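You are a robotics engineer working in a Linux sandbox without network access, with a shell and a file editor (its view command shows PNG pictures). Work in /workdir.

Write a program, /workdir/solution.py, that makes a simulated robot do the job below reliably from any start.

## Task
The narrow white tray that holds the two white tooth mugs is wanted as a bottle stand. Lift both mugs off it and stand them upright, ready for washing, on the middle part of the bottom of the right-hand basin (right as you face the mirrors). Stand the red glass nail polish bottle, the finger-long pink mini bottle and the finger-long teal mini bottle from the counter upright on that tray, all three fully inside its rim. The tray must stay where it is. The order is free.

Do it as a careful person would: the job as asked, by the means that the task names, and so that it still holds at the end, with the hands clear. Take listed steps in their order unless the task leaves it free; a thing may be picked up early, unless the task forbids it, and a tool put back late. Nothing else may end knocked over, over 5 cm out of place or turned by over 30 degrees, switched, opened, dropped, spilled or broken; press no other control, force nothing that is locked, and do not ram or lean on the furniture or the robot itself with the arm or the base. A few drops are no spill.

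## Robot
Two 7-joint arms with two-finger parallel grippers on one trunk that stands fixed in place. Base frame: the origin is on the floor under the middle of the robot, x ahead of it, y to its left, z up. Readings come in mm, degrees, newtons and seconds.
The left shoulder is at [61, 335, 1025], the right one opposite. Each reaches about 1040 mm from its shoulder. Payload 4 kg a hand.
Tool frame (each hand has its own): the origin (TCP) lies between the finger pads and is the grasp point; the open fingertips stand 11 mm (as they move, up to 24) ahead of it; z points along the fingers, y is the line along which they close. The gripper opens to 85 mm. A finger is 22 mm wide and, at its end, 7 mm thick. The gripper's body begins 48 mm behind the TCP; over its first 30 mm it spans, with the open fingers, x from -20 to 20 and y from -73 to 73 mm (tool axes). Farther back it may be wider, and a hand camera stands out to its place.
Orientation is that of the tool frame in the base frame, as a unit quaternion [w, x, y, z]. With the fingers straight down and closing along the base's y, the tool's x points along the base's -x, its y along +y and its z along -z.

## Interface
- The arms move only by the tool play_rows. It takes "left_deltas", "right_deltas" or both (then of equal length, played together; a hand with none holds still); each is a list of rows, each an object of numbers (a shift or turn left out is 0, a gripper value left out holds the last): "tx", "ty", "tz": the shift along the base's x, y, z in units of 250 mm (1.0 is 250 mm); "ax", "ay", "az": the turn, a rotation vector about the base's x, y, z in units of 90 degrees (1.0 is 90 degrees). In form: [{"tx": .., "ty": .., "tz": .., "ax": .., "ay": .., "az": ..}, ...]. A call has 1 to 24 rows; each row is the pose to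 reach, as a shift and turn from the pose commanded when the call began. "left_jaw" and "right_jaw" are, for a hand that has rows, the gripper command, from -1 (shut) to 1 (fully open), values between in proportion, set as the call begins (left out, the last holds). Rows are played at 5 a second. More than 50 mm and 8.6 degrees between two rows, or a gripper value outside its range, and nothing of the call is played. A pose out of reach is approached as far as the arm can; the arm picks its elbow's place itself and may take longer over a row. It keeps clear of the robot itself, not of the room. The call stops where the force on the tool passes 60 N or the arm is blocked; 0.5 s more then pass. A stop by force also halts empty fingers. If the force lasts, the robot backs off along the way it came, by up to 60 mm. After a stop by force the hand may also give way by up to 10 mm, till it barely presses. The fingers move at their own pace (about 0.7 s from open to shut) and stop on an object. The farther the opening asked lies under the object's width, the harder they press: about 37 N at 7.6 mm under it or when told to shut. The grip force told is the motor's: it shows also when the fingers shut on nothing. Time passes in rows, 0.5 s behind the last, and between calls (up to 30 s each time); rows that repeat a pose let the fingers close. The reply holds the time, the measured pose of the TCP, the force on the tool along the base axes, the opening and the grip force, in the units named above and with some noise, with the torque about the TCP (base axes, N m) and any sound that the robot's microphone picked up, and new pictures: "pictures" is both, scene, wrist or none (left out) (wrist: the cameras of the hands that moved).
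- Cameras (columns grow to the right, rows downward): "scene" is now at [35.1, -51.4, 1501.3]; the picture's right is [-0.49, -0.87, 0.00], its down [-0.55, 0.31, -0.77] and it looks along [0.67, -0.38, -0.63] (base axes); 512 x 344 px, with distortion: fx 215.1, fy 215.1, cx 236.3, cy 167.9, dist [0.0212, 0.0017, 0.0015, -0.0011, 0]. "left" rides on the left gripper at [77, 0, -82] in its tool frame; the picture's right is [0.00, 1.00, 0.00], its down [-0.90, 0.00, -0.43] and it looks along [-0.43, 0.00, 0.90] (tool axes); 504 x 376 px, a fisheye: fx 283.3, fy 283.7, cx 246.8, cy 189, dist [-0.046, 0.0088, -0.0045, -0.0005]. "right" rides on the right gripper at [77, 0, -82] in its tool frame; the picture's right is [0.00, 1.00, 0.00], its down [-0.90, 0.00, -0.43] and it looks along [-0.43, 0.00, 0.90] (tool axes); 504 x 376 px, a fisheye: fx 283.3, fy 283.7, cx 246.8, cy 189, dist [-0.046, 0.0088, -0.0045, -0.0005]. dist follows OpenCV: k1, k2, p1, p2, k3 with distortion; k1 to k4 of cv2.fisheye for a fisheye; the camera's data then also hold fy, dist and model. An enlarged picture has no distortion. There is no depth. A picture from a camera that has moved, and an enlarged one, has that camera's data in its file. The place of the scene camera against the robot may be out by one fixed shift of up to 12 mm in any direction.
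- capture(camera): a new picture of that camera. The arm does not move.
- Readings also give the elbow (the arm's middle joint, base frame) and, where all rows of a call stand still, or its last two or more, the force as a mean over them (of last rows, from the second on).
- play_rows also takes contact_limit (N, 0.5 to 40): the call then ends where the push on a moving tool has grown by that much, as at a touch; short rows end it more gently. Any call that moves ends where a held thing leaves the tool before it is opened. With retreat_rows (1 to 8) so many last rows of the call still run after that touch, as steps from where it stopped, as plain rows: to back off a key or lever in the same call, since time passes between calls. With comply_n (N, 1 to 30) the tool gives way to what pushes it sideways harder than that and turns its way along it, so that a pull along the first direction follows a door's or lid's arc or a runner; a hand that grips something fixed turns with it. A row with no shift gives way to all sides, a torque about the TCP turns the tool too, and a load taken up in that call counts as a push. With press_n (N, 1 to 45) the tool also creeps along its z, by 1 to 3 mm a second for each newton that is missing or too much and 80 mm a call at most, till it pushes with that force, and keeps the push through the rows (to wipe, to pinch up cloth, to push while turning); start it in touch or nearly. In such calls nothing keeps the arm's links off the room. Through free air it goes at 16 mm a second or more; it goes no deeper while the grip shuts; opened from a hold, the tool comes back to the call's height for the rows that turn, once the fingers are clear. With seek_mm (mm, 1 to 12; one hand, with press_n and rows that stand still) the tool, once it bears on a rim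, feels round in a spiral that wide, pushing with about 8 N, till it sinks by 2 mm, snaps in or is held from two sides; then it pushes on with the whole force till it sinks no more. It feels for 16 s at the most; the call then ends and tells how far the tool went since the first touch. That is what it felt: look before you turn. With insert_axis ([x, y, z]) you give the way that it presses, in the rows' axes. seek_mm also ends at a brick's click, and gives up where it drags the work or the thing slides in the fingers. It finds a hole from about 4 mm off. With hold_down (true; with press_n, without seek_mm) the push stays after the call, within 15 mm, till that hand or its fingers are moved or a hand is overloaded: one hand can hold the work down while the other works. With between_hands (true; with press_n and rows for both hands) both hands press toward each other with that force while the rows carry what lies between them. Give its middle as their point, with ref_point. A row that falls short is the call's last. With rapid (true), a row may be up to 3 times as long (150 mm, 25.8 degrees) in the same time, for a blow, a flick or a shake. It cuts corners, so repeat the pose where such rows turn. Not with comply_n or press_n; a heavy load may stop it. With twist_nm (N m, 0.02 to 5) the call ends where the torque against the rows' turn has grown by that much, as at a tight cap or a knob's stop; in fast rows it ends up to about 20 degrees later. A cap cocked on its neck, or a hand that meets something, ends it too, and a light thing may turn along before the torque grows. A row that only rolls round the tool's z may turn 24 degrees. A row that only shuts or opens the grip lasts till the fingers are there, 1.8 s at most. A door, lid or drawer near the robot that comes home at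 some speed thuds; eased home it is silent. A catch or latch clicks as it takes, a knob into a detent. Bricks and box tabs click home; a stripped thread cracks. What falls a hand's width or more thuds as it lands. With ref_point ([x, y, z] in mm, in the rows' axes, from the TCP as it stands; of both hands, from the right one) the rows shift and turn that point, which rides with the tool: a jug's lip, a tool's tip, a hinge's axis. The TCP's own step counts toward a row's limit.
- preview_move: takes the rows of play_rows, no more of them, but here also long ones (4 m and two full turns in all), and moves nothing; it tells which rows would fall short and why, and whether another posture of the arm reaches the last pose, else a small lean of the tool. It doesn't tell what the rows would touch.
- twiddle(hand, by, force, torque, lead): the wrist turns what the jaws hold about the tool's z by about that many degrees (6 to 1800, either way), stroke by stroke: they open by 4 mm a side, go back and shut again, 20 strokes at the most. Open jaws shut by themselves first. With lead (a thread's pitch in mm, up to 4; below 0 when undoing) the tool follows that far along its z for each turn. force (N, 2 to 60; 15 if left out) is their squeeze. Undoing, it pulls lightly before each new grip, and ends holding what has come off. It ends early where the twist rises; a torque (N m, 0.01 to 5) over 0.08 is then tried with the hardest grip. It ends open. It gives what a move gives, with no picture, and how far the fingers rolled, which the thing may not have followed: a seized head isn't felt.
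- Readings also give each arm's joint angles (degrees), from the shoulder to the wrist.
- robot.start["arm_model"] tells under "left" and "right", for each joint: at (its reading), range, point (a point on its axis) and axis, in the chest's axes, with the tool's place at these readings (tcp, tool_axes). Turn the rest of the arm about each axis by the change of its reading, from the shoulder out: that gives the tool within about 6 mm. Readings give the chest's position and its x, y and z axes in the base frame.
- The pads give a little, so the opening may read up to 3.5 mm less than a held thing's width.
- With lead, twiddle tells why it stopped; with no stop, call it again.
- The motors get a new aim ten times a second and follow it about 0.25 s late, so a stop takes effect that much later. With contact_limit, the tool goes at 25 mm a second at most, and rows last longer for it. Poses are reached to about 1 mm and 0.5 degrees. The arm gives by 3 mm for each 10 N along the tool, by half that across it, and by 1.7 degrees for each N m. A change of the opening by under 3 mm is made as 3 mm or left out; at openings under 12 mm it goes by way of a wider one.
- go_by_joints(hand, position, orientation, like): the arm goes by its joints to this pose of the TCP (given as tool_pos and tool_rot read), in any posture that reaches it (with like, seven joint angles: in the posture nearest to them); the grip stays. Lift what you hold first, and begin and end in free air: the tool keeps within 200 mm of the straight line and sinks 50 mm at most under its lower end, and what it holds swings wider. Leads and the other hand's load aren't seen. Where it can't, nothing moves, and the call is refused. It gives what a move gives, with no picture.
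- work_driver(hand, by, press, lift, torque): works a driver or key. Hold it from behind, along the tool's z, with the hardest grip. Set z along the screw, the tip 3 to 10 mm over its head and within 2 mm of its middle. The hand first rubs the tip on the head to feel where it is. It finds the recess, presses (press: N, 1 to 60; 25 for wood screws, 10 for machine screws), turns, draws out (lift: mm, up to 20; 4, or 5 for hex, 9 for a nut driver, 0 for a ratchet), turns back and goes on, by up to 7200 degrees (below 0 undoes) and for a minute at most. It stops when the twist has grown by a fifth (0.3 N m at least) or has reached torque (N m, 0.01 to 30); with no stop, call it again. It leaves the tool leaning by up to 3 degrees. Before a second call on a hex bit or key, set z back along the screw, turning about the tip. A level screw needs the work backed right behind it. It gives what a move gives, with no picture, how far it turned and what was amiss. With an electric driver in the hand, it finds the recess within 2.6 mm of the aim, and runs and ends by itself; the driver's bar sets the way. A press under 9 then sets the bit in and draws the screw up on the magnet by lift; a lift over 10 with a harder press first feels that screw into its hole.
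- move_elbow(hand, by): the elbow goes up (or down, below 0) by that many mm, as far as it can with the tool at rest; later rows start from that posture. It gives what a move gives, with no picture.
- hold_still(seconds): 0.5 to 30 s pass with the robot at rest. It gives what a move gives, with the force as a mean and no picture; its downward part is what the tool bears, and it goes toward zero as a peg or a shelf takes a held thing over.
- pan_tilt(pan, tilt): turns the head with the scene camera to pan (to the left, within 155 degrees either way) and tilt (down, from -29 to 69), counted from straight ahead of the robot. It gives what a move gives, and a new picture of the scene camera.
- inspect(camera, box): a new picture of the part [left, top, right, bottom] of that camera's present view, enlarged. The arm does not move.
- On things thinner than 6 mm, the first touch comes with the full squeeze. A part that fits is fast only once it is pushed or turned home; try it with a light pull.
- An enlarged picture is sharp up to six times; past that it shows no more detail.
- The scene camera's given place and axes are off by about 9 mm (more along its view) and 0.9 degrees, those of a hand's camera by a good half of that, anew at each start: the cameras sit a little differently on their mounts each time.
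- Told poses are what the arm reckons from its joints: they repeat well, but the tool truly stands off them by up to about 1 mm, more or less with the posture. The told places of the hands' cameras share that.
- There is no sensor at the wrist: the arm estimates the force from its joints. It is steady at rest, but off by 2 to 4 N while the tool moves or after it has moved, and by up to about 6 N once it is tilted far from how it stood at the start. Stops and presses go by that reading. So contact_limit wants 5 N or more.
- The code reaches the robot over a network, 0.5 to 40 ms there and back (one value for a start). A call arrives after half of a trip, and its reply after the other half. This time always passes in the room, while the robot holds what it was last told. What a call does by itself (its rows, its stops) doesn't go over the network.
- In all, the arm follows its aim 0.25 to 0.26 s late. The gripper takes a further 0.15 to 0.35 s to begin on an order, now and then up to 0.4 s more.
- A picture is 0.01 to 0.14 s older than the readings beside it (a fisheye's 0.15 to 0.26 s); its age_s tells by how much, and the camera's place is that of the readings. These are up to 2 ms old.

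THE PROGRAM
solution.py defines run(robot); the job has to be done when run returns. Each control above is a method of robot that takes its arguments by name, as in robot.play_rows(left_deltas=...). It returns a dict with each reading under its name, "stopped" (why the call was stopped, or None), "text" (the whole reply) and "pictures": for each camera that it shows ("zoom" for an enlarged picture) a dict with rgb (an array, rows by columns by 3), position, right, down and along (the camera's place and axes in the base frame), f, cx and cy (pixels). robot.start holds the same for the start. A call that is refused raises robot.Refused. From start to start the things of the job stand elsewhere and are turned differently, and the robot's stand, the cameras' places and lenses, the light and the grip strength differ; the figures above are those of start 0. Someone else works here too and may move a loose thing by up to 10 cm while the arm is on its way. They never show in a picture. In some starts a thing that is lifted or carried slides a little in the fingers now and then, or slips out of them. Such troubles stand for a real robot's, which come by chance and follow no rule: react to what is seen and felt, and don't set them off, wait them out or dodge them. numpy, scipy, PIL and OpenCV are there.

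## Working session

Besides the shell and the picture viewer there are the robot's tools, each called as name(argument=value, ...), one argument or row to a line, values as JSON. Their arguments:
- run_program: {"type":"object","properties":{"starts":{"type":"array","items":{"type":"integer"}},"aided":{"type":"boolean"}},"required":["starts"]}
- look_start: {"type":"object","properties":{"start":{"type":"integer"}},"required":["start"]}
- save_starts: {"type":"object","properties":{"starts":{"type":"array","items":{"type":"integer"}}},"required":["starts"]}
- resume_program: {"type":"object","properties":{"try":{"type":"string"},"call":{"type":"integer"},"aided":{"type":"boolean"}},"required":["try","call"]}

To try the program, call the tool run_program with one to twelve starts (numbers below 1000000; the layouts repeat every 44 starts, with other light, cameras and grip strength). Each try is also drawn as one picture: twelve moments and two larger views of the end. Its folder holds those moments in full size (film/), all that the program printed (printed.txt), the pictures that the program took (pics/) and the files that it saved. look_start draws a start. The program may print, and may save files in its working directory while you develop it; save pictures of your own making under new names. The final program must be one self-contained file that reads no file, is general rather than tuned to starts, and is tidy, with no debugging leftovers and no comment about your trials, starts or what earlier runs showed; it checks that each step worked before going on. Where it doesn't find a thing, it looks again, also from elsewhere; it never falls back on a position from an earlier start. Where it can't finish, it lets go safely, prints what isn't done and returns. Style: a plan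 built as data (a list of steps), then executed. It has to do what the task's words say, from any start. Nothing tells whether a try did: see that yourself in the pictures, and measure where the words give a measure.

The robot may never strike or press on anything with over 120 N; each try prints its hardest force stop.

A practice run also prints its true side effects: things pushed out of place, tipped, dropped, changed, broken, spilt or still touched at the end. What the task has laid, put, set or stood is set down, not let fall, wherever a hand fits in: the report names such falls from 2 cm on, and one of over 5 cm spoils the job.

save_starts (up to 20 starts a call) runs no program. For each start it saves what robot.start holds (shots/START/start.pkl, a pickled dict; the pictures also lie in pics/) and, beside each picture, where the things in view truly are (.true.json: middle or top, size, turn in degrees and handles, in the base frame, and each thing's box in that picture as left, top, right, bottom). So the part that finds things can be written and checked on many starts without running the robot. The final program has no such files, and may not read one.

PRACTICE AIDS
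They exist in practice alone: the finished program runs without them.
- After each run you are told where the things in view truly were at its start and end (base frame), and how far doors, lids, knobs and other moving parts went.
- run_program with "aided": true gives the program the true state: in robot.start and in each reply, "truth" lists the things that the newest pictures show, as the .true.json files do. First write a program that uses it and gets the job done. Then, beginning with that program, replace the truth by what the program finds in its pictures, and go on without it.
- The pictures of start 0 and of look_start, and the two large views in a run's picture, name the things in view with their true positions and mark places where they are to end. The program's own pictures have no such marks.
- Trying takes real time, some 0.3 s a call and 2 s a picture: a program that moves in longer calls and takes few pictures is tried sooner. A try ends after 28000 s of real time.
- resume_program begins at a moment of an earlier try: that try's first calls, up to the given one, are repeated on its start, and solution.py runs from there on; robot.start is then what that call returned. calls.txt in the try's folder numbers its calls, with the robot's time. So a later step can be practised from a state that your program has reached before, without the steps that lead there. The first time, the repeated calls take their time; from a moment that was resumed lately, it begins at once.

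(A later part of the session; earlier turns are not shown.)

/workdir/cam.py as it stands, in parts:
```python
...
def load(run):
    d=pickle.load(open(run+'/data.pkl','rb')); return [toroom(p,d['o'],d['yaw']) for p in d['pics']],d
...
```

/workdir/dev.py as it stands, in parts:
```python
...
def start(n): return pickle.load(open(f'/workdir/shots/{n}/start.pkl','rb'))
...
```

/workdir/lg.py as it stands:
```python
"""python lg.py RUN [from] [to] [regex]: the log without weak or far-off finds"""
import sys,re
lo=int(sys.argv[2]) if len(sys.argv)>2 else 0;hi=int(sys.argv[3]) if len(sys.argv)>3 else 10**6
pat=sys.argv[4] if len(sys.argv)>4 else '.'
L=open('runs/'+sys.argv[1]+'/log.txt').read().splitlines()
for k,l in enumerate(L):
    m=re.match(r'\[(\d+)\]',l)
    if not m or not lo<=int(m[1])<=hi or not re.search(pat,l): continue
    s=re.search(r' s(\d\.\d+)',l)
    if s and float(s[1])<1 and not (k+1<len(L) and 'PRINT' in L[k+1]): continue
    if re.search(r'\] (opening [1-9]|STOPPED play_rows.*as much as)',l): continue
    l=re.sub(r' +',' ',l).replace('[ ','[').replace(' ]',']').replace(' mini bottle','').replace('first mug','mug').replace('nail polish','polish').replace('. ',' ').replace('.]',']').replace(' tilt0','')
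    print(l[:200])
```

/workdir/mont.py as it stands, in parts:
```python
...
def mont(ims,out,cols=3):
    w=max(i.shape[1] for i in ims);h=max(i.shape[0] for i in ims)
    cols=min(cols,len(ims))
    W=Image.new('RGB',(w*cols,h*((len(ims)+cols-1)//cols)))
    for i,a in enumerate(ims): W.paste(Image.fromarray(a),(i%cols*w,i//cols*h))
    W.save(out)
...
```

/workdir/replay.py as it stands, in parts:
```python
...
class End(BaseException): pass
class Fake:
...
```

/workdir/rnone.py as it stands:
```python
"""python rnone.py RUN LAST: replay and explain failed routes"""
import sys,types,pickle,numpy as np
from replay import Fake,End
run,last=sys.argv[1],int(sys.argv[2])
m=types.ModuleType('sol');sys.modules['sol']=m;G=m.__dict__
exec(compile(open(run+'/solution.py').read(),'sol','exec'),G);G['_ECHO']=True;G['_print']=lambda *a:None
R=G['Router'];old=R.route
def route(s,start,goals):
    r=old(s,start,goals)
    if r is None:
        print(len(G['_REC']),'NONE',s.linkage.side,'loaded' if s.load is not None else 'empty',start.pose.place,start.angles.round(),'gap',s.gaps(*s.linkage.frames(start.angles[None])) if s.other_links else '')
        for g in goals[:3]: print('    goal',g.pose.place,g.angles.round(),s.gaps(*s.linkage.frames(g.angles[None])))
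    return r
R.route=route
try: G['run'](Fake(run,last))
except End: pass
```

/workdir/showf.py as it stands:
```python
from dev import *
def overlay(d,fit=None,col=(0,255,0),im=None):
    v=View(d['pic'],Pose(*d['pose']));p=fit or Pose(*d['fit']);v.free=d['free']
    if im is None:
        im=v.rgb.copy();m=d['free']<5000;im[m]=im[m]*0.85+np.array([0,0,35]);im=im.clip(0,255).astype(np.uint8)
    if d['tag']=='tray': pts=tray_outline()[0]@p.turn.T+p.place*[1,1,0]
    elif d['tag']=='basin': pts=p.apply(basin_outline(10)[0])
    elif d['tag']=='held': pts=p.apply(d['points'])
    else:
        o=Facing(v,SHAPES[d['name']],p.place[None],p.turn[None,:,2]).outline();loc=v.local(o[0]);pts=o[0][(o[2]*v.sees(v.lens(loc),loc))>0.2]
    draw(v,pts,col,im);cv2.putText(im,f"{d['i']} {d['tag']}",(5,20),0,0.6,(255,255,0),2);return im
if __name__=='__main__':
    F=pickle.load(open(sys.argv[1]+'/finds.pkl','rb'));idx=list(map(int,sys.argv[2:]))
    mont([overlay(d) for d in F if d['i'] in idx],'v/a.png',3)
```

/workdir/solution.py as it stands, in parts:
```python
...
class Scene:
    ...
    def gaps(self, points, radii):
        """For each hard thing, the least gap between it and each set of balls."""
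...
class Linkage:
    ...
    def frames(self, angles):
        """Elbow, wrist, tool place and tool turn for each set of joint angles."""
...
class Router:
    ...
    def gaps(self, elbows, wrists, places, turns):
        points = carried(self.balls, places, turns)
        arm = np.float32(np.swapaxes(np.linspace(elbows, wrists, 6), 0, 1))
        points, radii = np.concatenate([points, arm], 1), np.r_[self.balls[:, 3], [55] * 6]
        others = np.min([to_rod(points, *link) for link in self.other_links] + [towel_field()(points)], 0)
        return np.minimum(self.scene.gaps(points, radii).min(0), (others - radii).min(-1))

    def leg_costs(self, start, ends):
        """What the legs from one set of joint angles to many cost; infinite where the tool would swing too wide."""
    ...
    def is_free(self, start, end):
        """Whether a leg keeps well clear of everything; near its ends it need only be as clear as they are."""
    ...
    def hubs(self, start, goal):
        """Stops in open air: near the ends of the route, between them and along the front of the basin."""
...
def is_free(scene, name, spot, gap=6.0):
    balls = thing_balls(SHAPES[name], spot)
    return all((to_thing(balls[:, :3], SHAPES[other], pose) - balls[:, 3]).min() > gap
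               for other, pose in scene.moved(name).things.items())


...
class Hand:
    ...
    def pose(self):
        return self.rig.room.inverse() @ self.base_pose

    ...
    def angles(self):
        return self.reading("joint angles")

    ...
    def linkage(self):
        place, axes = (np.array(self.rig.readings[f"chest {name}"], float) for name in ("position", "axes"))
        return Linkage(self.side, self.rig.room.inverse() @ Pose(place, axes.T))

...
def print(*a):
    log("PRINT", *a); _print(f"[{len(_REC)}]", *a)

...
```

run_program(
  starts=[1,2,3,4,5,6],
  aided=true,
)

```text
start 1: the program ran to its end; ended at 351 s after 202 calls; force stops 0; side effects: none; picture: runs/016_start1/film.png
truly, at the start (base frame, mm): tooth mug middle [843.0, -16.0, 967.0], turned -98.0 degrees; far basin top [612.0, -115.0, 827.0], turned 180.0 degrees; tooth mug middle [776.0, -7.0, 967.0], turned -98.0 degrees; nail polish middle [725.0, -597.0, 848.0], turned -67.0 degrees; mug tray middle [808.0, -11.0, 931.0], turned -98.0 degrees; mini body lotion bottle middle [604.0, -642.0, 859.0], turned -154.0 degrees; mini shampoo bottle middle [631.0, -513.0, 859.0], turned -2.0 degrees; near basin pop-up plug middle [650.0, 575.0, 843.0], slid to -9.0 (shut -9.0, open 3.0)
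truly, at the end (base frame, mm): tooth mug middle [582.0, -169.0, 864.0], turned -176.0 degrees; far basin top [612.0, -115.0, 827.0], turned 180.0 degrees; tooth mug middle [635.0, -227.0, 864.0], turned -124.0 degrees; nail polish middle [766.0, 5.0, 964.0], turned 35.0 degrees; mug tray middle [808.0, -11.0, 931.0], turned -98.0 degrees; mini body lotion bottle middle [854.0, -30.0, 975.0], turned -90.0 degrees; mug tray top [808.0, -11.0, 929.0], turned -98.0 degrees; mini shampoo bottle middle [806.0, -12.0, 975.0], turned -11.0 degrees
truly, parts that move: near basin pop-up plug slides from -9 (shut) to 3 (open) mm: -9 at the start, -9 to -9 on the way, -9 at the end; far tap lever turns from 0 (shut) to 25 (open) degrees: -0 at the start, -0 to -0 on the way, -0 at the end; far basin pop-up plug slides from -9 (shut) to 3 (open) mm: -9 at the start, -9 to -9 on the way, -9 at the end; mirror door turns from 0 (shut) to 100 (open) degrees: 0 at the start, 0 to 0 on the way, 0 at the end; hair dryer button slides from 0 (shut) to 2 (open) mm: -0 at the start, -0 to -0 on the way, -0 at the end; near tap lever turns from 0 (shut) to 25 (open) degrees: -0 at the start, -0 to -0 on the way, -0 at the end
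[202] Everything is in place.
calls 202 real 291s

start 2: the program ran to its end; ended at 386 s after 202 calls; force stops 0; side effects: none; picture: runs/016_start2/film.png
truly, at the start (base frame, mm): tooth mug middle [895.0, -7.0, 967.0], turned -41.0 degrees; far basin top [662.0, -165.0, 827.0], turned 180.0 degrees; tooth mug middle [851.0, -57.0, 967.0], turned -41.0 degrees; nail polish middle [589.0, -491.0, 848.0], turned 87.0 degrees; mug tray middle [871.0, -33.0, 931.0], turned -41.0 degrees; mini body lotion bottle middle [600.0, -611.0, 859.0], turned 98.0 degrees; mug tray top [871.0, -33.0, 929.0], turned -41.0 degrees; mini shampoo bottle middle [782.0, -577.0, 859.0], turned 131.0 degrees; near basin pop-up plug middle [700.0, 525.0, 843.0], slid to -9.0 (shut -9.0, open 3.0)
truly, at the end (base frame, mm): tooth mug middle [631.0, -208.0, 864.0], turned -151.0 degrees; far basin top [662.0, -165.0, 827.0], turned 180.0 degrees; tooth mug middle [687.0, -271.0, 864.0], turned -113.0 degrees; nail polish middle [904.0, -4.0, 964.0], turned 86.0 degrees; mug tray middle [871.0, -33.0, 931.0], turned -41.0 degrees; mini body lotion bottle middle [872.0, -33.0, 975.0], turned 67.0 degrees; mug tray top [871.0, -33.0, 929.0], turned -41.0 degrees; mini shampoo bottle middle [831.0, -65.0, 975.0], turned -129.0 degrees
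truly, parts that move: near basin pop-up plug slides from -9 (shut) to 3 (open) mm: -9 at the start, -9 to -9 on the way, -9 at the end; far tap lever turns from 0 (shut) to 25 (open) degrees: -0 at the start, -0 to -0 on the way, -0 at the end; far basin pop-up plug slides from -9 (shut) to 3 (open) mm: -9 at the start, -9 to -9 on the way, -9 at the end; hair dryer button slides from 0 (shut) to 2 (open) mm: -0 at the start, -0 to -0 on the way, -0 at the end; near tap lever turns from 0 (shut) to 25 (open) degrees: -0 at the start, -0 to -0 on the way, -0 at the end; hand soap pump slides from 0 (shut) to 13 (open) mm: -0 at the start, -0 to -0 on the way, -0 at the end
[202] Everything is in place.
calls 202 real 318s

start 3: the program ran to its end; ended at 375 s after 221 calls; force stops 0; side effects: none; picture: runs/016_start3/film.png
truly, at the start (base frame, mm): tooth mug middle [854.0, -84.0, 967.0], turned -78.0 degrees; far basin top [612.0, -215.0, 827.0], turned 180.0 degrees; tooth mug middle [788.0, -98.0, 967.0], turned -78.0 degrees; nail polish middle [556.0, -587.0, 848.0], turned -72.0 degrees; mug tray middle [818.0, -91.0, 931.0], turned -78.0 degrees; mini body lotion bottle middle [563.0, -664.0, 859.0], turned 32.0 degrees; mini shampoo bottle middle [708.0, -669.0, 859.0], turned -94.0 degrees; near basin pop-up plug middle [650.0, 475.0, 843.0], slid to -9.0 (shut -9.0, open 3.0); near tap lever middle [801.0, 471.0, 1051.0], turned to -0.0 degrees (shut 0.0, open 25.0)
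truly, at the end (base frame, mm): tooth mug middle [592.0, -262.0, 864.0], turned 179.0 degrees; far basin top [612.0, -215.0, 827.0], turned 180.0 degrees; tooth mug middle [648.0, -323.0, 864.0], turned -148.0 degrees; nail polish middle [872.0, -89.0, 964.0], turned -62.0 degrees; mug tray middle [818.0, -91.0, 931.0], turned -78.0 degrees; mini body lotion bottle middle [816.0, -81.0, 975.0], turned 164.0 degrees; mug tray top [818.0, -91.0, 929.0], turned -78.0 degrees; mini shampoo bottle middle [778.0, -109.0, 975.0], turned -49.0 degrees
truly, parts that move: near basin pop-up plug slides from -9 (shut) to 3 (open) mm: -9 at the start, -9 to -9 on the way, -9 at the end; near tap lever turns from 0 (shut) to 25 (open) degrees: -0 at the start, -0 to -0 on the way, -0 at the end; far tap lever turns from 0 (shut) to 25 (open) degrees: -0 at the start, -0 to -0 on the way, -0 at the end; far basin pop-up plug slides from -9 (shut) to 3 (open) mm: -9 at the start, -9 to -9 on the way, -9 at the end; hair dryer button slides from 0 (shut) to 2 (open) mm: -0 at the start, -0 to -0 on the way, -0 at the end; mirror door turns from 0 (shut) to 100 (open) degrees: 0 at the start, 0 to 0 on the way, 0 at the end
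[221] Everything is in place.
calls 221 real 324s

start 4: the program ran to its end; ended at 477 s after 262 calls; force stops 0; side effects: none; picture: runs/016_start4/film.png
truly, at the start (base frame, mm): tooth mug middle [880.0, 100.0, 967.0], turned -8.0 degrees; far basin top [662.0, -165.0, 827.0], turned 180.0 degrees; tooth mug middle [870.0, 34.0, 967.0], turned -8.0 degrees; nail polish middle [740.0, -579.0, 848.0], turned 29.0 degrees; mug tray middle [875.0, 66.0, 931.0], turned -8.0 degrees; mini body lotion bottle middle [721.0, -643.0, 859.0], turned 45.0 degrees; mug tray top [875.0, 66.0, 929.0], turned -8.0 degrees; mini shampoo bottle middle [666.0, -495.0, 859.0], turned 30.0 degrees; near basin pop-up plug middle [700.0, 525.0, 843.0], slid to -9.0 (shut -9.0, open 3.0); near tap lever middle [851.0, 521.0, 1051.0], turned to -0.0 degrees (shut 0.0, open 25.0); hand soap pump middle [868.0, 689.0, 1081.0], slid to -0.0 (shut 0.0, open 13.0); hand soap dispenser middle [872.0, 697.0, 992.0], turned -30.0 degrees
truly, at the end (base frame, mm): tooth mug middle [639.0, -209.0, 864.0], turned -78.0 degrees; far basin top [662.0, -165.0, 827.0], turned 180.0 degrees; tooth mug middle [695.0, -273.0, 864.0], turned -9.0 degrees; nail polish middle [862.0, 17.0, 964.0], turned 41.0 degrees; mug tray middle [875.0, 66.0, 931.0], turned -8.0 degrees; mini body lotion bottle middle [883.0, 60.0, 975.0], turned 47.0 degrees; mug tray top [875.0, 66.0, 929.0], turned -8.0 degrees; mini shampoo bottle middle [872.0, 117.0, 975.0], turned 93.0 degrees
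truly, parts that move: near basin pop-up plug slides from -9 (shut) to 3 (open) mm: -9 at the start, -9 to -9 on the way, -9 at the end; near tap lever turns from 0 (shut) to 25 (open) degrees: -0 at the start, -0 to -0 on the way, -0 at the end; hand soap pump slides from 0 (shut) to 13 (open) mm: -0 at the start, -0 to -0 on the way, -0 at the end; far tap lever turns from 0 (shut) to 25 (open) degrees: -0 at the start, -0 to -0 on the way, -0 at the end; far basin pop-up plug slides from -9 (shut) to 3 (open) mm: -9 at the start, -9 to -9 on the way, -9 at the end; mirror door turns from 0 (shut) to 100 (open) degrees: 0 at the start, 0 to 0 on the way, 0 at the end; hair dryer button slides from 0 (shut) to 2 (open) mm: -0 at the start, -0 to -0 on the way, -0 at the end
[30] the first mug isn't where it was expected
[250] the teal mini bottle isn't where it was expected
[262] Everything is in place.
calls 262 real 435s

start 5: the program ran to its end; ended at 466 s after 268 calls; force stops 0; side effects: none; picture: runs/016_start5/film.png
truly, at the start (base frame, mm): tooth mug middle [881.0, 160.0, 967.0], turned -15.0 degrees; far basin top [662.0, -15.0, 827.0], turned 180.0 degrees; tooth mug middle [864.0, 96.0, 967.0], turned -15.0 degrees; nail polish middle [626.0, -408.0, 848.0], turned -149.0 degrees; mug tray middle [872.0, 127.0, 931.0], turned -15.0 degrees; mini body lotion bottle middle [593.0, -333.0, 859.0], turned -127.0 degrees; mug tray top [872.0, 127.0, 929.0], turned -15.0 degrees; mini shampoo bottle middle [808.0, -382.0, 859.0], turned 141.0 degrees
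truly, at the end (base frame, mm): tooth mug middle [630.0, -59.0, 864.0], turned -123.0 degrees; far basin top [662.0, -15.0, 827.0], turned 180.0 degrees; tooth mug middle [687.0, -124.0, 864.0], turned -65.0 degrees; nail polish middle [856.0, 129.0, 964.0], turned -134.0 degrees; mug tray middle [872.0, 127.0, 931.0], turned -15.0 degrees; mini body lotion bottle middle [894.0, 168.0, 975.0], turned 159.0 degrees; mug tray top [872.0, 127.0, 929.0], turned -15.0 degrees; mini shampoo bottle middle [864.0, 79.0, 975.0], turned 137.0 degrees
truly, parts that move: far tap lever turns from 0 (shut) to 25 (open) degrees: -0 at the start, -0 to -0 on the way, -0 at the end; far basin pop-up plug slides from -9 (shut) to 3 (open) mm: -9 at the start, -9 to -9 on the way, -9 at the end; hair dryer button slides from 0 (shut) to 2 (open) mm: -0 at the start, -0 to -0 on the way, -0 at the end
[91] the pink mini bottle isn't where it was expected
[268] Everything is in place.
calls 268 real 415s

start 6: the program ran to its end; ended at 491 s after 289 calls; force stops 0; side effects: none; picture: runs/016_start6/film.png
truly, at the start (base frame, mm): tooth mug middle [780.0, -34.0, 967.0], turned 108.0 degrees; far basin top [612.0, -115.0, 827.0], turned 180.0 degrees; tooth mug middle [843.0, -13.0, 967.0], turned 108.0 degrees; nail polish middle [732.0, -577.0, 848.0], turned 84.0 degrees; mug tray middle [813.0, -23.0, 931.0], turned 108.0 degrees; mini body lotion bottle middle [635.0, -517.0, 859.0], turned 149.0 degrees; mug tray top [813.0, -23.0, 929.0], turned 108.0 degrees; mini shampoo bottle middle [577.0, -511.0, 859.0], turned 3.0 degrees; cleaning rag middle [602.0, 230.0, 825.0], its own corners [[690.0, 251.0, 816.0], [532.0, 248.0, 816.0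], [534.0, 197.0, 816.0], [684.0, 211.0, 816.0]], 53% lying open; far basin pop-up plug middle [650.0, -115.0, 843.0], slid to -9.0 (shut -9.0, open 3.0); far tap lever middle [801.0, -120.0, 1051.0], turned to -0.0 degrees (shut 0.0, open 25.0); hand towel middle [859.0, 158.0, 1220.0], its own corners [[890.0, 199.0, 982.0], [838.0, 58.0, 996.0], [897.0, 244.0, 1235.0], [761.0, 193.0, 1240.0]], 8% lying open
truly, at the end (base frame, mm): tooth mug middle [646.0, -223.0, 864.0], turned 77.0 degrees; far basin top [612.0, -115.0, 827.0], turned 180.0 degrees; tooth mug middle [589.0, -161.0, 864.0], turned 39.0 degrees; nail polish middle [766.0, -28.0, 964.0], turned 172.0 degrees; mug tray middle [813.0, -23.0, 931.0], turned 108.0 degrees; mini body lotion bottle middle [862.0, -18.0, 975.0], turned -33.0 degrees; mini shampoo bottle middle [814.0, -25.0, 975.0], turned 41.0 degrees
truly, parts that move: far basin pop-up plug slides from -9 (shut) to 3 (open) mm: -9 at the start, -9 to -9 on the way, -9 at the end; far tap lever turns from 0 (shut) to 25 (open) degrees: -0 at the start, -0 to -0 on the way, -0 at the end; mirror door turns from 0 (shut) to 100 (open) degrees: 0 at the start, 0 to 0 on the way, 0 at the end; hair dryer button slides from 0 (shut) to 2 (open) mm: -0 at the start, -0 to -0 on the way, -0 at the end; near tap lever turns from 0 (shut) to 25 (open) degrees: -0 at the start, -0 to -0 on the way, -0 at the end; near basin pop-up plug slides from -9 (shut) to 3 (open) mm: -9 at the start, -9 to -9 on the way, -9 at the end
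[105] the pink mini bottle can't be set down there as it is held
[107] the pink mini bottle can't be set down there as it is held
[109] the pink mini bottle can't be set down there as it is held
[289] Everything is in place.
calls 289 real 398s
```

```bash
cd /workdir; ls runs/016_start4 runs/016_start4/film | head -40; cat runs/016_start4/printed.txt; tail -3 runs/016_start4/calls.txt; python lg.py 016_start4 15 42 | cut -c1-180; python lg.py 016_start4 232 262 | cut -c1-180; python lg.py 016_start5 82 108 | cut -c1-180; python lg.py 016_start6 84 130 | cut -c1-180
```

```text
runs/016_start4:
calls.txt
film
film.png
log.txt
pics
printed.txt
rec.pkl
solution.py

runs/016_start4/film:
00_0s.png
01_21s.png
02_61s.png
03_79s.png
04_129s.png
05_155s.png
06_195s.png
07_229s.png
08_293s.png
09_343s.png
10_426s.png
11_477s.png
[30] the first mug isn't where it was expected
[250] the teal mini bottle isn't where it was expected
[262] Everything is in place.
calls 262 real 435s
260 472.0 s hold_still
261 472.0 s inspect
262 476.9 s go_by_joints
[15] stand polish [77.4 -416.2 813] e0.63 c0.71 s1.59 ERR [4.3 0.4 0]
[15] stand polish [76.8 -416.7 813] e0.62 c0.72 s1.58 ERR [3.7 -0 0]
[15] stand pink [58.1 -480 813] e0.66 c0.92 s1.81 ERR [4.6 0.5 0]
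[15] stand pink [58.2 -480 813] e0.69 c0.86 s1.80 ERR [4.8 0.5 0]
[15] stand teal [3.5 -331.2 813] e0.67 c0.92 s1.83 ERR [3.6 0.8 0]
[15] SURVEY 12s {'first ': [204.0, 197.0, 929.0, 0], 'second': [214.0, 263.0, 929.0, 0], 'nail p': [77.0, -416.0, 813.0, 0], 'pink m': [58.0, -480.0, 813.0, 0], 'teal m': [3.0, -33
[15] PLAN 20s [('first ', 30.0, -108.0), ('second', -26.0, -45.0), ('pink m', 0.0, 9.0), ('nail p', 47.0, -9.0), ('teal m', -10.0, 65.0), ('teal m', -47.0, -9.0)]
[17] TAKE mug right sur0 t54o h60 c8.7 at[203.5 197.3 981] empty[-26, -46, 38, -116, -46, 58] loaded[0, 0, 22, -112, -56, 60]
[20] stand mug [210.8 197.2 929] e0.54 c0.93 s1.51 ERR [2.1 2.1 -0.5]
[24] TAKE mug left sur4 t36o h-17 c10.5 at[197.4 175.4 1004.8] empty[-37, 11, 53, -127, 11, 73] loaded[0, 0, 22, -122, -26, 72]
[27] stand mug [209.5 192.7 929] e0.48 c0.93 s1.33 ERR [0.8 -2.4 -0.5]
[30] stand mug [209.1 192.8 929] e0.25 c0.91 s0.70 ERR [0.5 -2.3 -0.5]
[30] PRINT the mug isn't where it was expected
[37] stand mug [212.2 193.3 929] e0.71 c0.93 s1.97 ERR [3.5 -1.8 -0.5]
[37] stand mug [224.1 260.6 929] e0.64 c0.86 s1.79 ERR [4.8 -0.5 -0.5]
[235] held teal n384 shift [0.5 0 0.4] swivel 0.5 q0.57 q0 0.48 w29.1 TRUE shift [-1.9 -0.5 -0.3] tilt 0 (est 0.6)
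[238] held teal n384 shift [-1.8 0 2] swivel -0.1 q0.37 q0 0.31 w29.1 TRUE shift [-1.4 -0.4 -0.6] tilt 0 (est 0.2)
[242] held teal n384 shift [-1.5 0 1.2] swivel -0.0 q0.40 q0 0.38 w29.1 TRUE shift [-1.3 -0.2 -0.6] tilt 0 (est 0.1)
[242] LEAVE teal [212.8 276.4 929] left sur0 t54o h-58 c11.6 at[213.1 276 984.5] empty[-28, 44, 38, -118, 44, 58] loaded[0, 0, 22, -113, 54, 60]
[245] glide it was held back by 5 mm [-0 -0.1 5.5] F [-1.2 -2.1 0.1] [-2 62 -9 39 -45 55 76]
[250] stand teal [212.8 276 929] e0.31 c0.39 s0.81 ERR [1.4 -2.1 0]
[250] PRINT the teal isn't where it was expected
[256] stand pink [224.1 222 929] e0.58 c0.93 s1.68 ERR [2.2 1 0]
[256] stand polish [199.9 178.4 929] e0.65 c0.79 s1.69 ERR [-0.6 0.1 0]
[256] stand teal [213.4 279.4 929] e0.41 c0.81 s1.31 ERR [2 1.2 0]
[258] stand mug [29.3 -106.8 827] e0.71 c0.76 s1.97 ERR [-1.6 3.4 0.5]
[258] stand mug [-24.5 -43.2 827] e0.77 c0.93 s2.13 ERR [0 2.5 0.5]
[261] stand pink [221.7 221.5 929] e0.59 c0.94 s1.71 ERR [-0.2 0.5 0]
[261] stand polish [198.7 179.1 929] e0.65 c0.75 s1.66 ERR [-1.8 0.9 0]
[261] stand teal [212.8 279 929] e0.40 c0.74 s1.24 ERR [1.3 0.9 0]
[261] tray [212 227.5 929] -98.92 0.52 ERR [-1.9 0.4 0] yaw -0.4
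[261] SURVEY 12s {'pink m': [222.0, 222.0, 929.0, 0], 'nail p': [199.0, 179.0, 929.0, 0], 'teal m': [213.0, 279.0, 929.0, 0], 'first ': [29.0, -107.0, 827.0, 0], 'second': [-25.0, 
[261] PLAN 0s []
[262] PRINT Everything is in place.
[83] tray [212.1 142.1 929] 74.97 0.64 ERR [-2.8 -0.3 0] yaw -0.4
[85] TAKE pink right sur0 t15o h90 c2.6 at[-60.1 -321.4 868] empty[0, -17, 63, 0, -34, 126] loaded[0, 0, 22, 0, -78, 119]
[88] stand pink [-61 -320.3 813] e0.45 c0.67 s1.27 ERR [0.3 -0.8 0]
[91] stand pink [-53.2 -299.8 813] e0.11 c0.77 s0.80 ERR [8.1 19.6 0]
[91] PRINT the pink isn't where it was expected
[97] stand mug [30.5 -107.2 827] e0.67 c0.90 s1.85 ERR [-0.9 2.6 0.5]
[97] stand mug [-26.4 -43.7 827] e0.77 c0.93 s2.13 ERR [-0.5 1.5 0.5]
[103] stand polish [-29.4 -393.5 813] e0.54 c0.59 s1.35 ERR [-1.6 0.7 0]
[103] stand pink [-62.5 -317.6 813] e0.63 c0.81 s1.68 ERR [-1.3 1.8 0]
[103] stand teal [152.8 -365.3 813] e0.64 c0.93 s1.78 ERR [-1.2 1.8 0]
[103] SURVEY 14s {'first ': [31.0, -107.0, 827.0, 0], 'second': [-26.0, -44.0, 827.0, 0], 'nail p': [-29.0, -394.0, 813.0, 0], 'pink m': [-63.0, -318.0, 813.0, 0], 'teal m': [153.0
[103] PLAN 7s [('pink m', 15.0, 115.0), ('pink m', 47.0, -9.0), ('teal m', -47.0, -9.0), ('nail p', 0.0, 9.0)]
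[107] tray [215.3 141 929] 75.50 0.62 ERR [0.5 -1.4 0] yaw 0.1
[85] stand mug [-26.8 -47.1 827] e0.69 c0.92 s1.93 ERR [-0.3 -1.4 0.5]
[89] tray [198.9 92.2 929] 18.26 0.64 ERR [2 -1.2 0] yaw -0.0
[91] TAKE pink right sur0 t0u h-0 c0.5 at[22.7 -402.4 868] empty[0, 0, 65, 0, 0, 130] loaded[0, 0, 60, 0, 0, 150]
[94] stand pink [21.4 -401.9 813] e0.69 c0.72 s1.70 ERR [0 -0.5 0]
[97] stand pink [21.5 -402 813] e0.72 c0.85 s1.84 ERR [0.2 -0.5 0]
[99] opening 0.00 -> 29.60 F [-1.1 -1.2 -0.4] [21.8 -402.4 867.7]
[101] imprint 363 TRUE shift [0.1 -0.1 -0] tilt 0
[105] held pink n363 shift [-0.1 0 -0.1] swivel 0.1 q0.61 q0 0.58 w29.6 TRUE shift [-0.2 -0.2 -0.4] tilt 0 (est 0.5)
[105] route right 0.0s None
[105] route right 0.0s None
[105] route right 0.0s None
[105] route right 0.0s None
[105] route right 0.0s None
[105] route right 0.0s None
[105] route right 0.0s None
[105] route right 0.0s None
[105] PRINT the pink can't be set down there as it is held
[107] held pink n363 shift [-0.1 0 -0.1] swivel 0.1 q0.62 q0 0.59 w29.6 TRUE shift [-0.2 -0.2 -0.4] tilt 0 (est 0.5)
[107] route right 0.0s None
[107] route right 0.0s None
[107] route right 0.0s None
[107] route right 0.0s None
[107] route right 0.0s None
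[107] route right 0.0s None
[107] route right 0.0s None
[107] route right 0.0s None
[107] PRINT the pink can't be set down there as it is held
[109] held pink n363 shift [-0.1 0 -0.1] swivel 0.1 q0.61 q0 0.58 w29.6 TRUE shift [-0.2 -0.2 -0.4] tilt 0 (est 0.5)
[109] route right 0.0s None
[109] route right 0.0s None
[109] route right 0.0s None
[109] route right 0.0s None
[109] route right 0.0s None
[109] route right 0.0s None
[109] route right 0.0s None
[109] route right 0.0s None
[109] PRINT the pink can't be set down there as it is held
[111] held pink n363 shift [-0.1 0 -0.1] swivel 0.1 q0.62 q0 0.59 w29.6 TRUE shift [-0.2 -0.2 -0.4] tilt 0 (est 0.5)
[114] held pink n363 shift [0.3 0 0.4] swivel 0.1 q0.39 q0 0.33 w29.6 TRUE shift [-0.3 0.3 -0.3] tilt 0 (est 0.3)
[118] held pink n363 shift [0.9 0 -0.2] swivel -0.3 q0.38 q0 0.33 w29.6 TRUE shift [0.5 0.4 0.1] tilt 0 (est 0.7)
[118] LEAVE pink [-15 20 827] right sur0 t0u h80 c3.5 at[-14.9 20.4 881.7] empty[0, 0, 65, 0, 0, 130] loaded[0, 0, 60, 0, 0, 150]
[121] glide stopped in row 12 (right [0.1 0.1 5.7] F [0.8 -0.5 0.1] [38 48 30 69 156 -69 72]
[126] stand pink [-15.6 19.2 827] e0.74 c0.60 s1.68 ERR [-0.8 -1.2 1]
```

View /workdir/runs/016_start4/film.png

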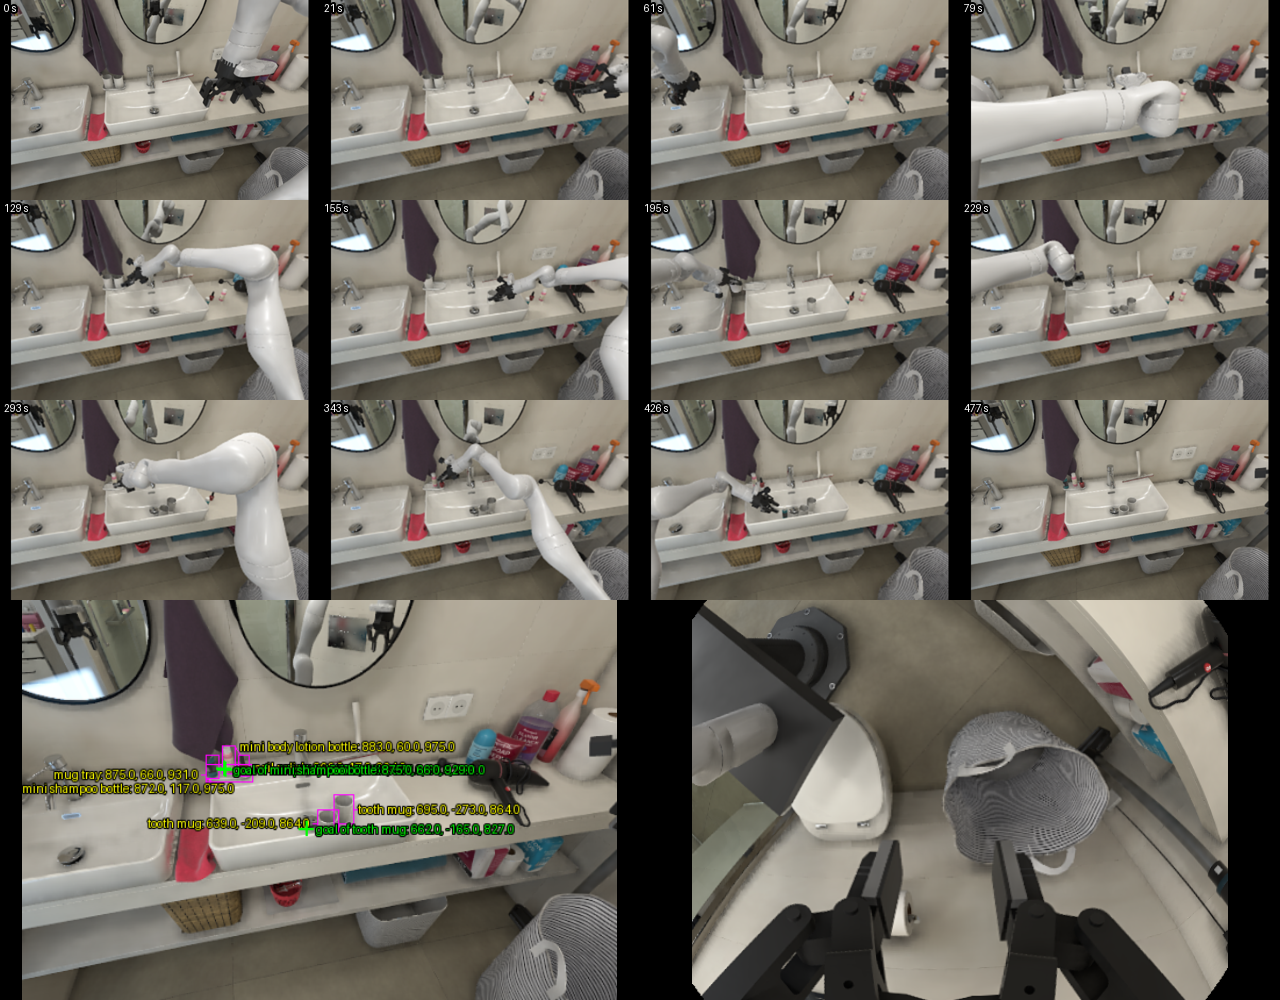

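```bash
cd /workdir && export OMP_NUM_THREADS=1 OPENBLAS_NUM_THREADS=1 && (python replay.py runs/016_start4 & python replay.py runs/016_start5; wait); python - <<'E'
import pickle
from showf import *
F4=pickle.load(open('runs/016_start4/finds.pkl','rb'));F5=pickle.load(open('runs/016_start5/finds.pkl','rb'))
mont([overlay(d) for d in F4 if d['i'] in (27,30,250)]+[overlay(d) for d in F5 if d['i'] in (88,91)]+[overlay(d) for d in F4 if d['i']==261 and d['tag']=='tray'],'v/a.png',3)
E
python rnone.py runs/016_start6 112 | head -12
```

```text
76 finds
80 finds
53 NONE right empty [-394.2 -562.  1149.8] [-21.  12.  57.  79. -10.  95. 102.] gap [45.]
    goal [ 140.6  101.9 1109.9] [ 37.  42.  27.  47. 164. -58.   2.] [39.]
    goal [ 140.6  101.9 1109.9] [  22.   41.  -13.   47. -161.  -58.  -14.] [39.]
    goal [ 140.6  101.9 1109.9] [  17.   42.  -27.   47. -149.  -60.  -19.] [39.]
53 NONE right empty [-394.2 -562.  1149.8] [-21.  12.  57.  79. -10.  95. 102.] gap [45.]
    goal [ 140.6  101.9 1109.9] [ 37.  42.  27.  47. 164. -58.   2.] [39.]
    goal [ 140.6  101.9 1109.9] [  22.   41.  -13.   47. -161.  -58.  -14.] [39.]
    goal [ 140.6  101.9 1109.9] [  17.   42.  -27.   47. -149.  -60.  -19.] [39.]
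53 NONE right empty [-394.2 -562.  1149.8] [-21.  12.  57.  79. -10.  95. 102.] gap [45.]
    goal [ 141.9  116.9 1109.9] [  31.   44.    0.   41. -164.  -63.  -24.] [40.5]
    goal [ 141.9  116.9 1109.9] [  27.   44.  -13.   41. -153.  -65.  -28.] [40.5]
    goal [ 141.9  116.9 1109.9] [  23.   45.  -25.   41. -142.  -67.  -31.] [40.5]Exception ignored on flushing sys.stdout:
BrokenPipeError: [Errno 32] Broken pipe
```

View /workdir/v/a.png

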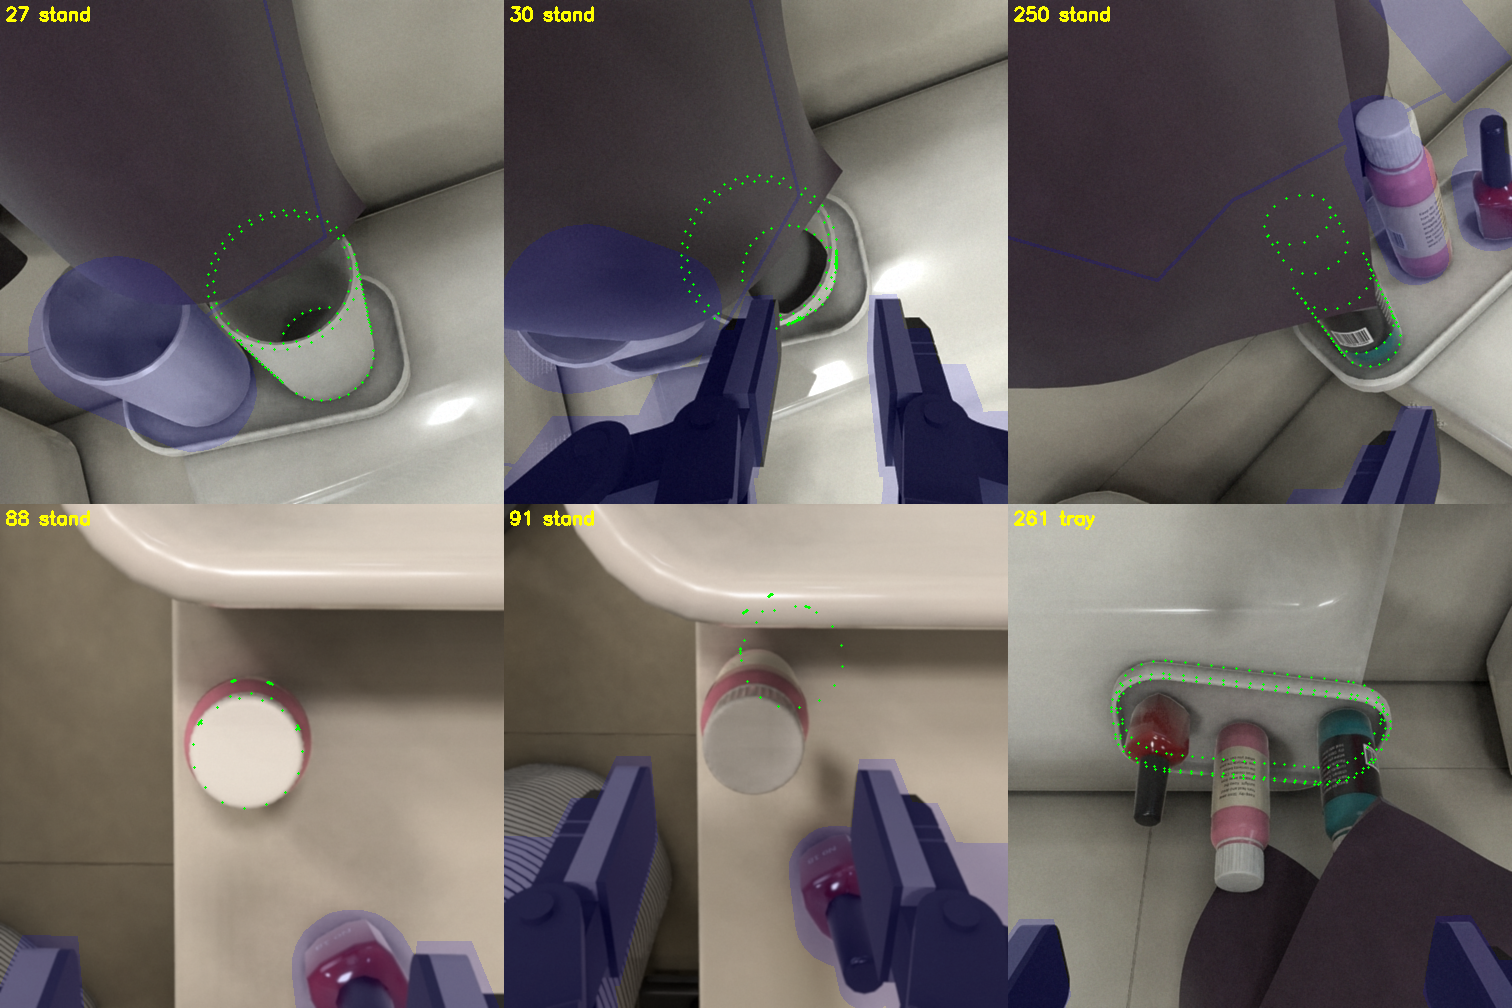

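```bash
cd /workdir && export OMP_NUM_THREADS=1 OPENBLAS_NUM_THREADS=1 && python rnone.py runs/016_start6 107 > t.txt; grep -A1 NONE t.txt | grep -v '^--' | tail -18; for i in 1 2 3 4 5 6; do python lg.py 016_start$i 0 999 'route.*None|REFUSED|posture off|SOUND' | sed 's/[0-9.]*s None/None/' | uniq -c | cut -c1-200; done
```

```text
105 NONE right loaded [  22.5 -402.4 1017.3] [ -6.  46.  33.  47. 157. -93.  29.] gap [45.]
    goal [  -9.8   65.3 1011.7] [ 36.  47.  25.  45. 162. -91.  41.] [45.]
107 NONE right loaded [  22.5 -402.4 1017.3] [ -6.  46.  33.  47. 157. -93.  29.] gap [45.]
    goal [ -10.1   65.4 1011.7] [ 36.  47.  25.  45. 162. -91.  81.] [45.]
107 NONE right loaded [  22.5 -402.4 1017.3] [ -6.  46.  33.  47. 157. -93.  29.] gap [45.]
    goal [ -10.    65.4 1011.7] [ 36.  47.  25.  45. 162. -91.  71.] [45.]
107 NONE right loaded [  22.5 -402.4 1017.3] [ -6.  46.  33.  47. 157. -93.  29.] gap [45.]
    goal [  -9.9   65.4 1011.7] [ 36.  47.  25.  45. 162. -91.  61.] [45.]
107 NONE right loaded [  22.5 -402.4 1017.3] [ -6.  46.  33.  47. 157. -93.  29.] gap [45.]
    goal [  -9.9   64.6 1011.7] [ 36.  47.  25.  45. 162. -91. -89.] [45.]
107 NONE right loaded [  22.5 -402.4 1017.3] [ -6.  46.  33.  47. 157. -93.  29.] gap [45.]
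    goal [  -9.9   64.6 1011.7] [ 36.  47.  25.  45. 162. -91. -99.] [45.]
107 NONE right loaded [  22.5 -402.4 1017.3] [ -6.  46.  33.  47. 157. -93.  29.] gap [45.]
    goal [  -9.9   65.4 1011.7] [ 36.  47.  25.  45. 162. -91.  51.] [45.]
107 NONE right loaded [  22.5 -402.4 1017.3] [ -6.  46.  33.  47. 157. -93.  29.] gap [45.]
    goal [ -10.    64.6 1011.7] [  36.   47.   25.   45.  162.  -91. -109.] [45.]
107 NONE right loaded [  22.5 -402.4 1017.3] [ -6.  46.  33.  47. 157. -93.  29.] gap [45.]
    goal [  -9.8   65.3 1011.7] [ 36.  47.  25.  45. 162. -91.  41.] [45.]
      4 [49] route right None
      3 [47] route right None
      1 [101] REFUSED go_by_joints it found no way there; nothing moved
      1 [158] route right None
      3 [53] route right None
      8 [105] route right None
      8 [107] route right None
      8 [109] route right None
```

```bash
cd /workdir && export OMP_NUM_THREADS=1 OPENBLAS_NUM_THREADS=1 && cat > rn2.py <<'E'
import sys,types,pickle,numpy as np
from replay import Fake,End
run,last=sys.argv[1],int(sys.argv[2])
m=types.ModuleType('sol');sys.modules['sol']=m;G=m.__dict__
exec(compile(open(run+'/solution.py').read(),'sol','exec'),G);G['_ECHO']=True;G['_print']=lambda *a:None
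R=G['Router'];old=R.route
def route(s,start,goals):
    r=old(s,start,goals)
    if r is None and len(G['_REC'])==last:
        h=s.hubs(start,goals[0]);print('hubs',len(h),'goals',len(goals))
        print('direct',s.leg_costs(start.angles,np.array([g.angles for g in goals])),[s.is_free(start,g) for g in goals])
        c=s.leg_costs(start.angles,np.array([g.angles for g in h]));print('finite',np.isfinite(c).sum(),'free',sum(s.is_free(start,g) for g,x in zip(h,c) if np.isfinite(x)))
        c=s.leg_costs(goals[0].angles,np.array([g.angles for g in h]));print('finite',np.isfinite(c).sum(),'free',sum(s.is_free(g,goals[0]) for g,x in zip(h,c) if np.isfinite(x)))
        print([(g.pose.place.round().tolist(),g.angles.round().tolist()) for g in h[:6]])
        fr=s.linkage.frames(np.linspace(start.angles,goals[0].angles,7));print(fr[2],s.gaps(*fr),s.other_links)
        raise End()
    return r
R.route=route
try: G['run'](Fake(run,last+1))
except End: pass
E
python rn2.py runs/016_start6 105; python lg.py 016_start6 74 92 | cut -c1-150
```

```text
hubs 799 goals 8
direct [1.1 inf inf inf inf inf inf inf] [np.False_, np.False_, np.False_, np.False_, np.False_, np.False_, np.False_, np.False_]
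finite 0 free 0
finite 0 free 0
[([23.0, -402.0, 1107.0], [-18.0, 48.0, 0.0, 21.0, -0.0, 111.0, -162.0]), ([23.0, -402.0, 1107.0], [-24.0, 50.0, -34.0, 21.0, 27.0, 113.0, -169.0]), ([23.0, -402.0, 1107.0], [-24.0, 50.0, -34.0, 21.0, -153.0, -113.0, 11.0]), ([-67.0, -402.0, 1047.0], [-21.0, 30.0, -0.0, 66.0, -0.0, 84.0, -159.0]), ([-67.0, -402.0, 1047.0], [-54.0, 48.0, -80.0, 66.0, 47.0, 99.0, 168.0]), ([-67.0, -402.0, 1047.0], [-45.0, 36.0, -47.0, 66.0, -155.0, -88.0, 3.0])]
[[  18.4 -400.3 1022.9]
 [  39.3 -324.1 1020.8]
 [  50.1 -245.5 1018.8]
 [  50.5 -165.9 1016.9]
 [  40.6  -86.6 1015.1]
 [  20.3   -9.1 1013.3]
 [ -10.1   65.4 1011.7]] [45.  45.  45.  45.  45.  27.2 45. ] [(array([-557.9,  442.4, 1024.8]), array([-561.5,  558.4, 1429.3]), 55), (array([-561.5,  558.4, 1429.3]), array([-309.2,  743.9, 1456.9]), 55), (array([-309.2,  743.9, 1456.9]), array([-309.4,  743.6, 1147.5]), 85)]
[77] held second mug n332 shift [-0.3 0 1.1] swivel -0.2 q0.51 q0 0.42 w9.6 TRUE shift [1.2 0.3 -0.3] tilt 1 (est 0.3)
[77] LEAVE second mug [-26 -45 827] right sur4 t36o h-63 c2.8 at[-6.8 -28.2 902.3] empty[-17, 34, 53, -34, 68, 105] loaded[0, 0, 60, 0, 0, 130]
[80] glide stopped in row 12 (right [-0.5 -0.5 5.7] F [1.1 0.5 0] [20 53 -34 71 60 85 -124]
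[85] stand mug [-26.8 -47.1 827] e0.69 c0.92 s1.93 ERR [-0.3 -1.4 0.5]
[89] tray [198.9 92.2 929] 18.26 0.64 ERR [2 -1.2 0] yaw -0.0
[91] TAKE pink right sur0 t0u h-0 c0.5 at[22.7 -402.4 868] empty[0, 0, 65, 0, 0, 130] loaded[0, 0, 60, 0, 0, 150]
```

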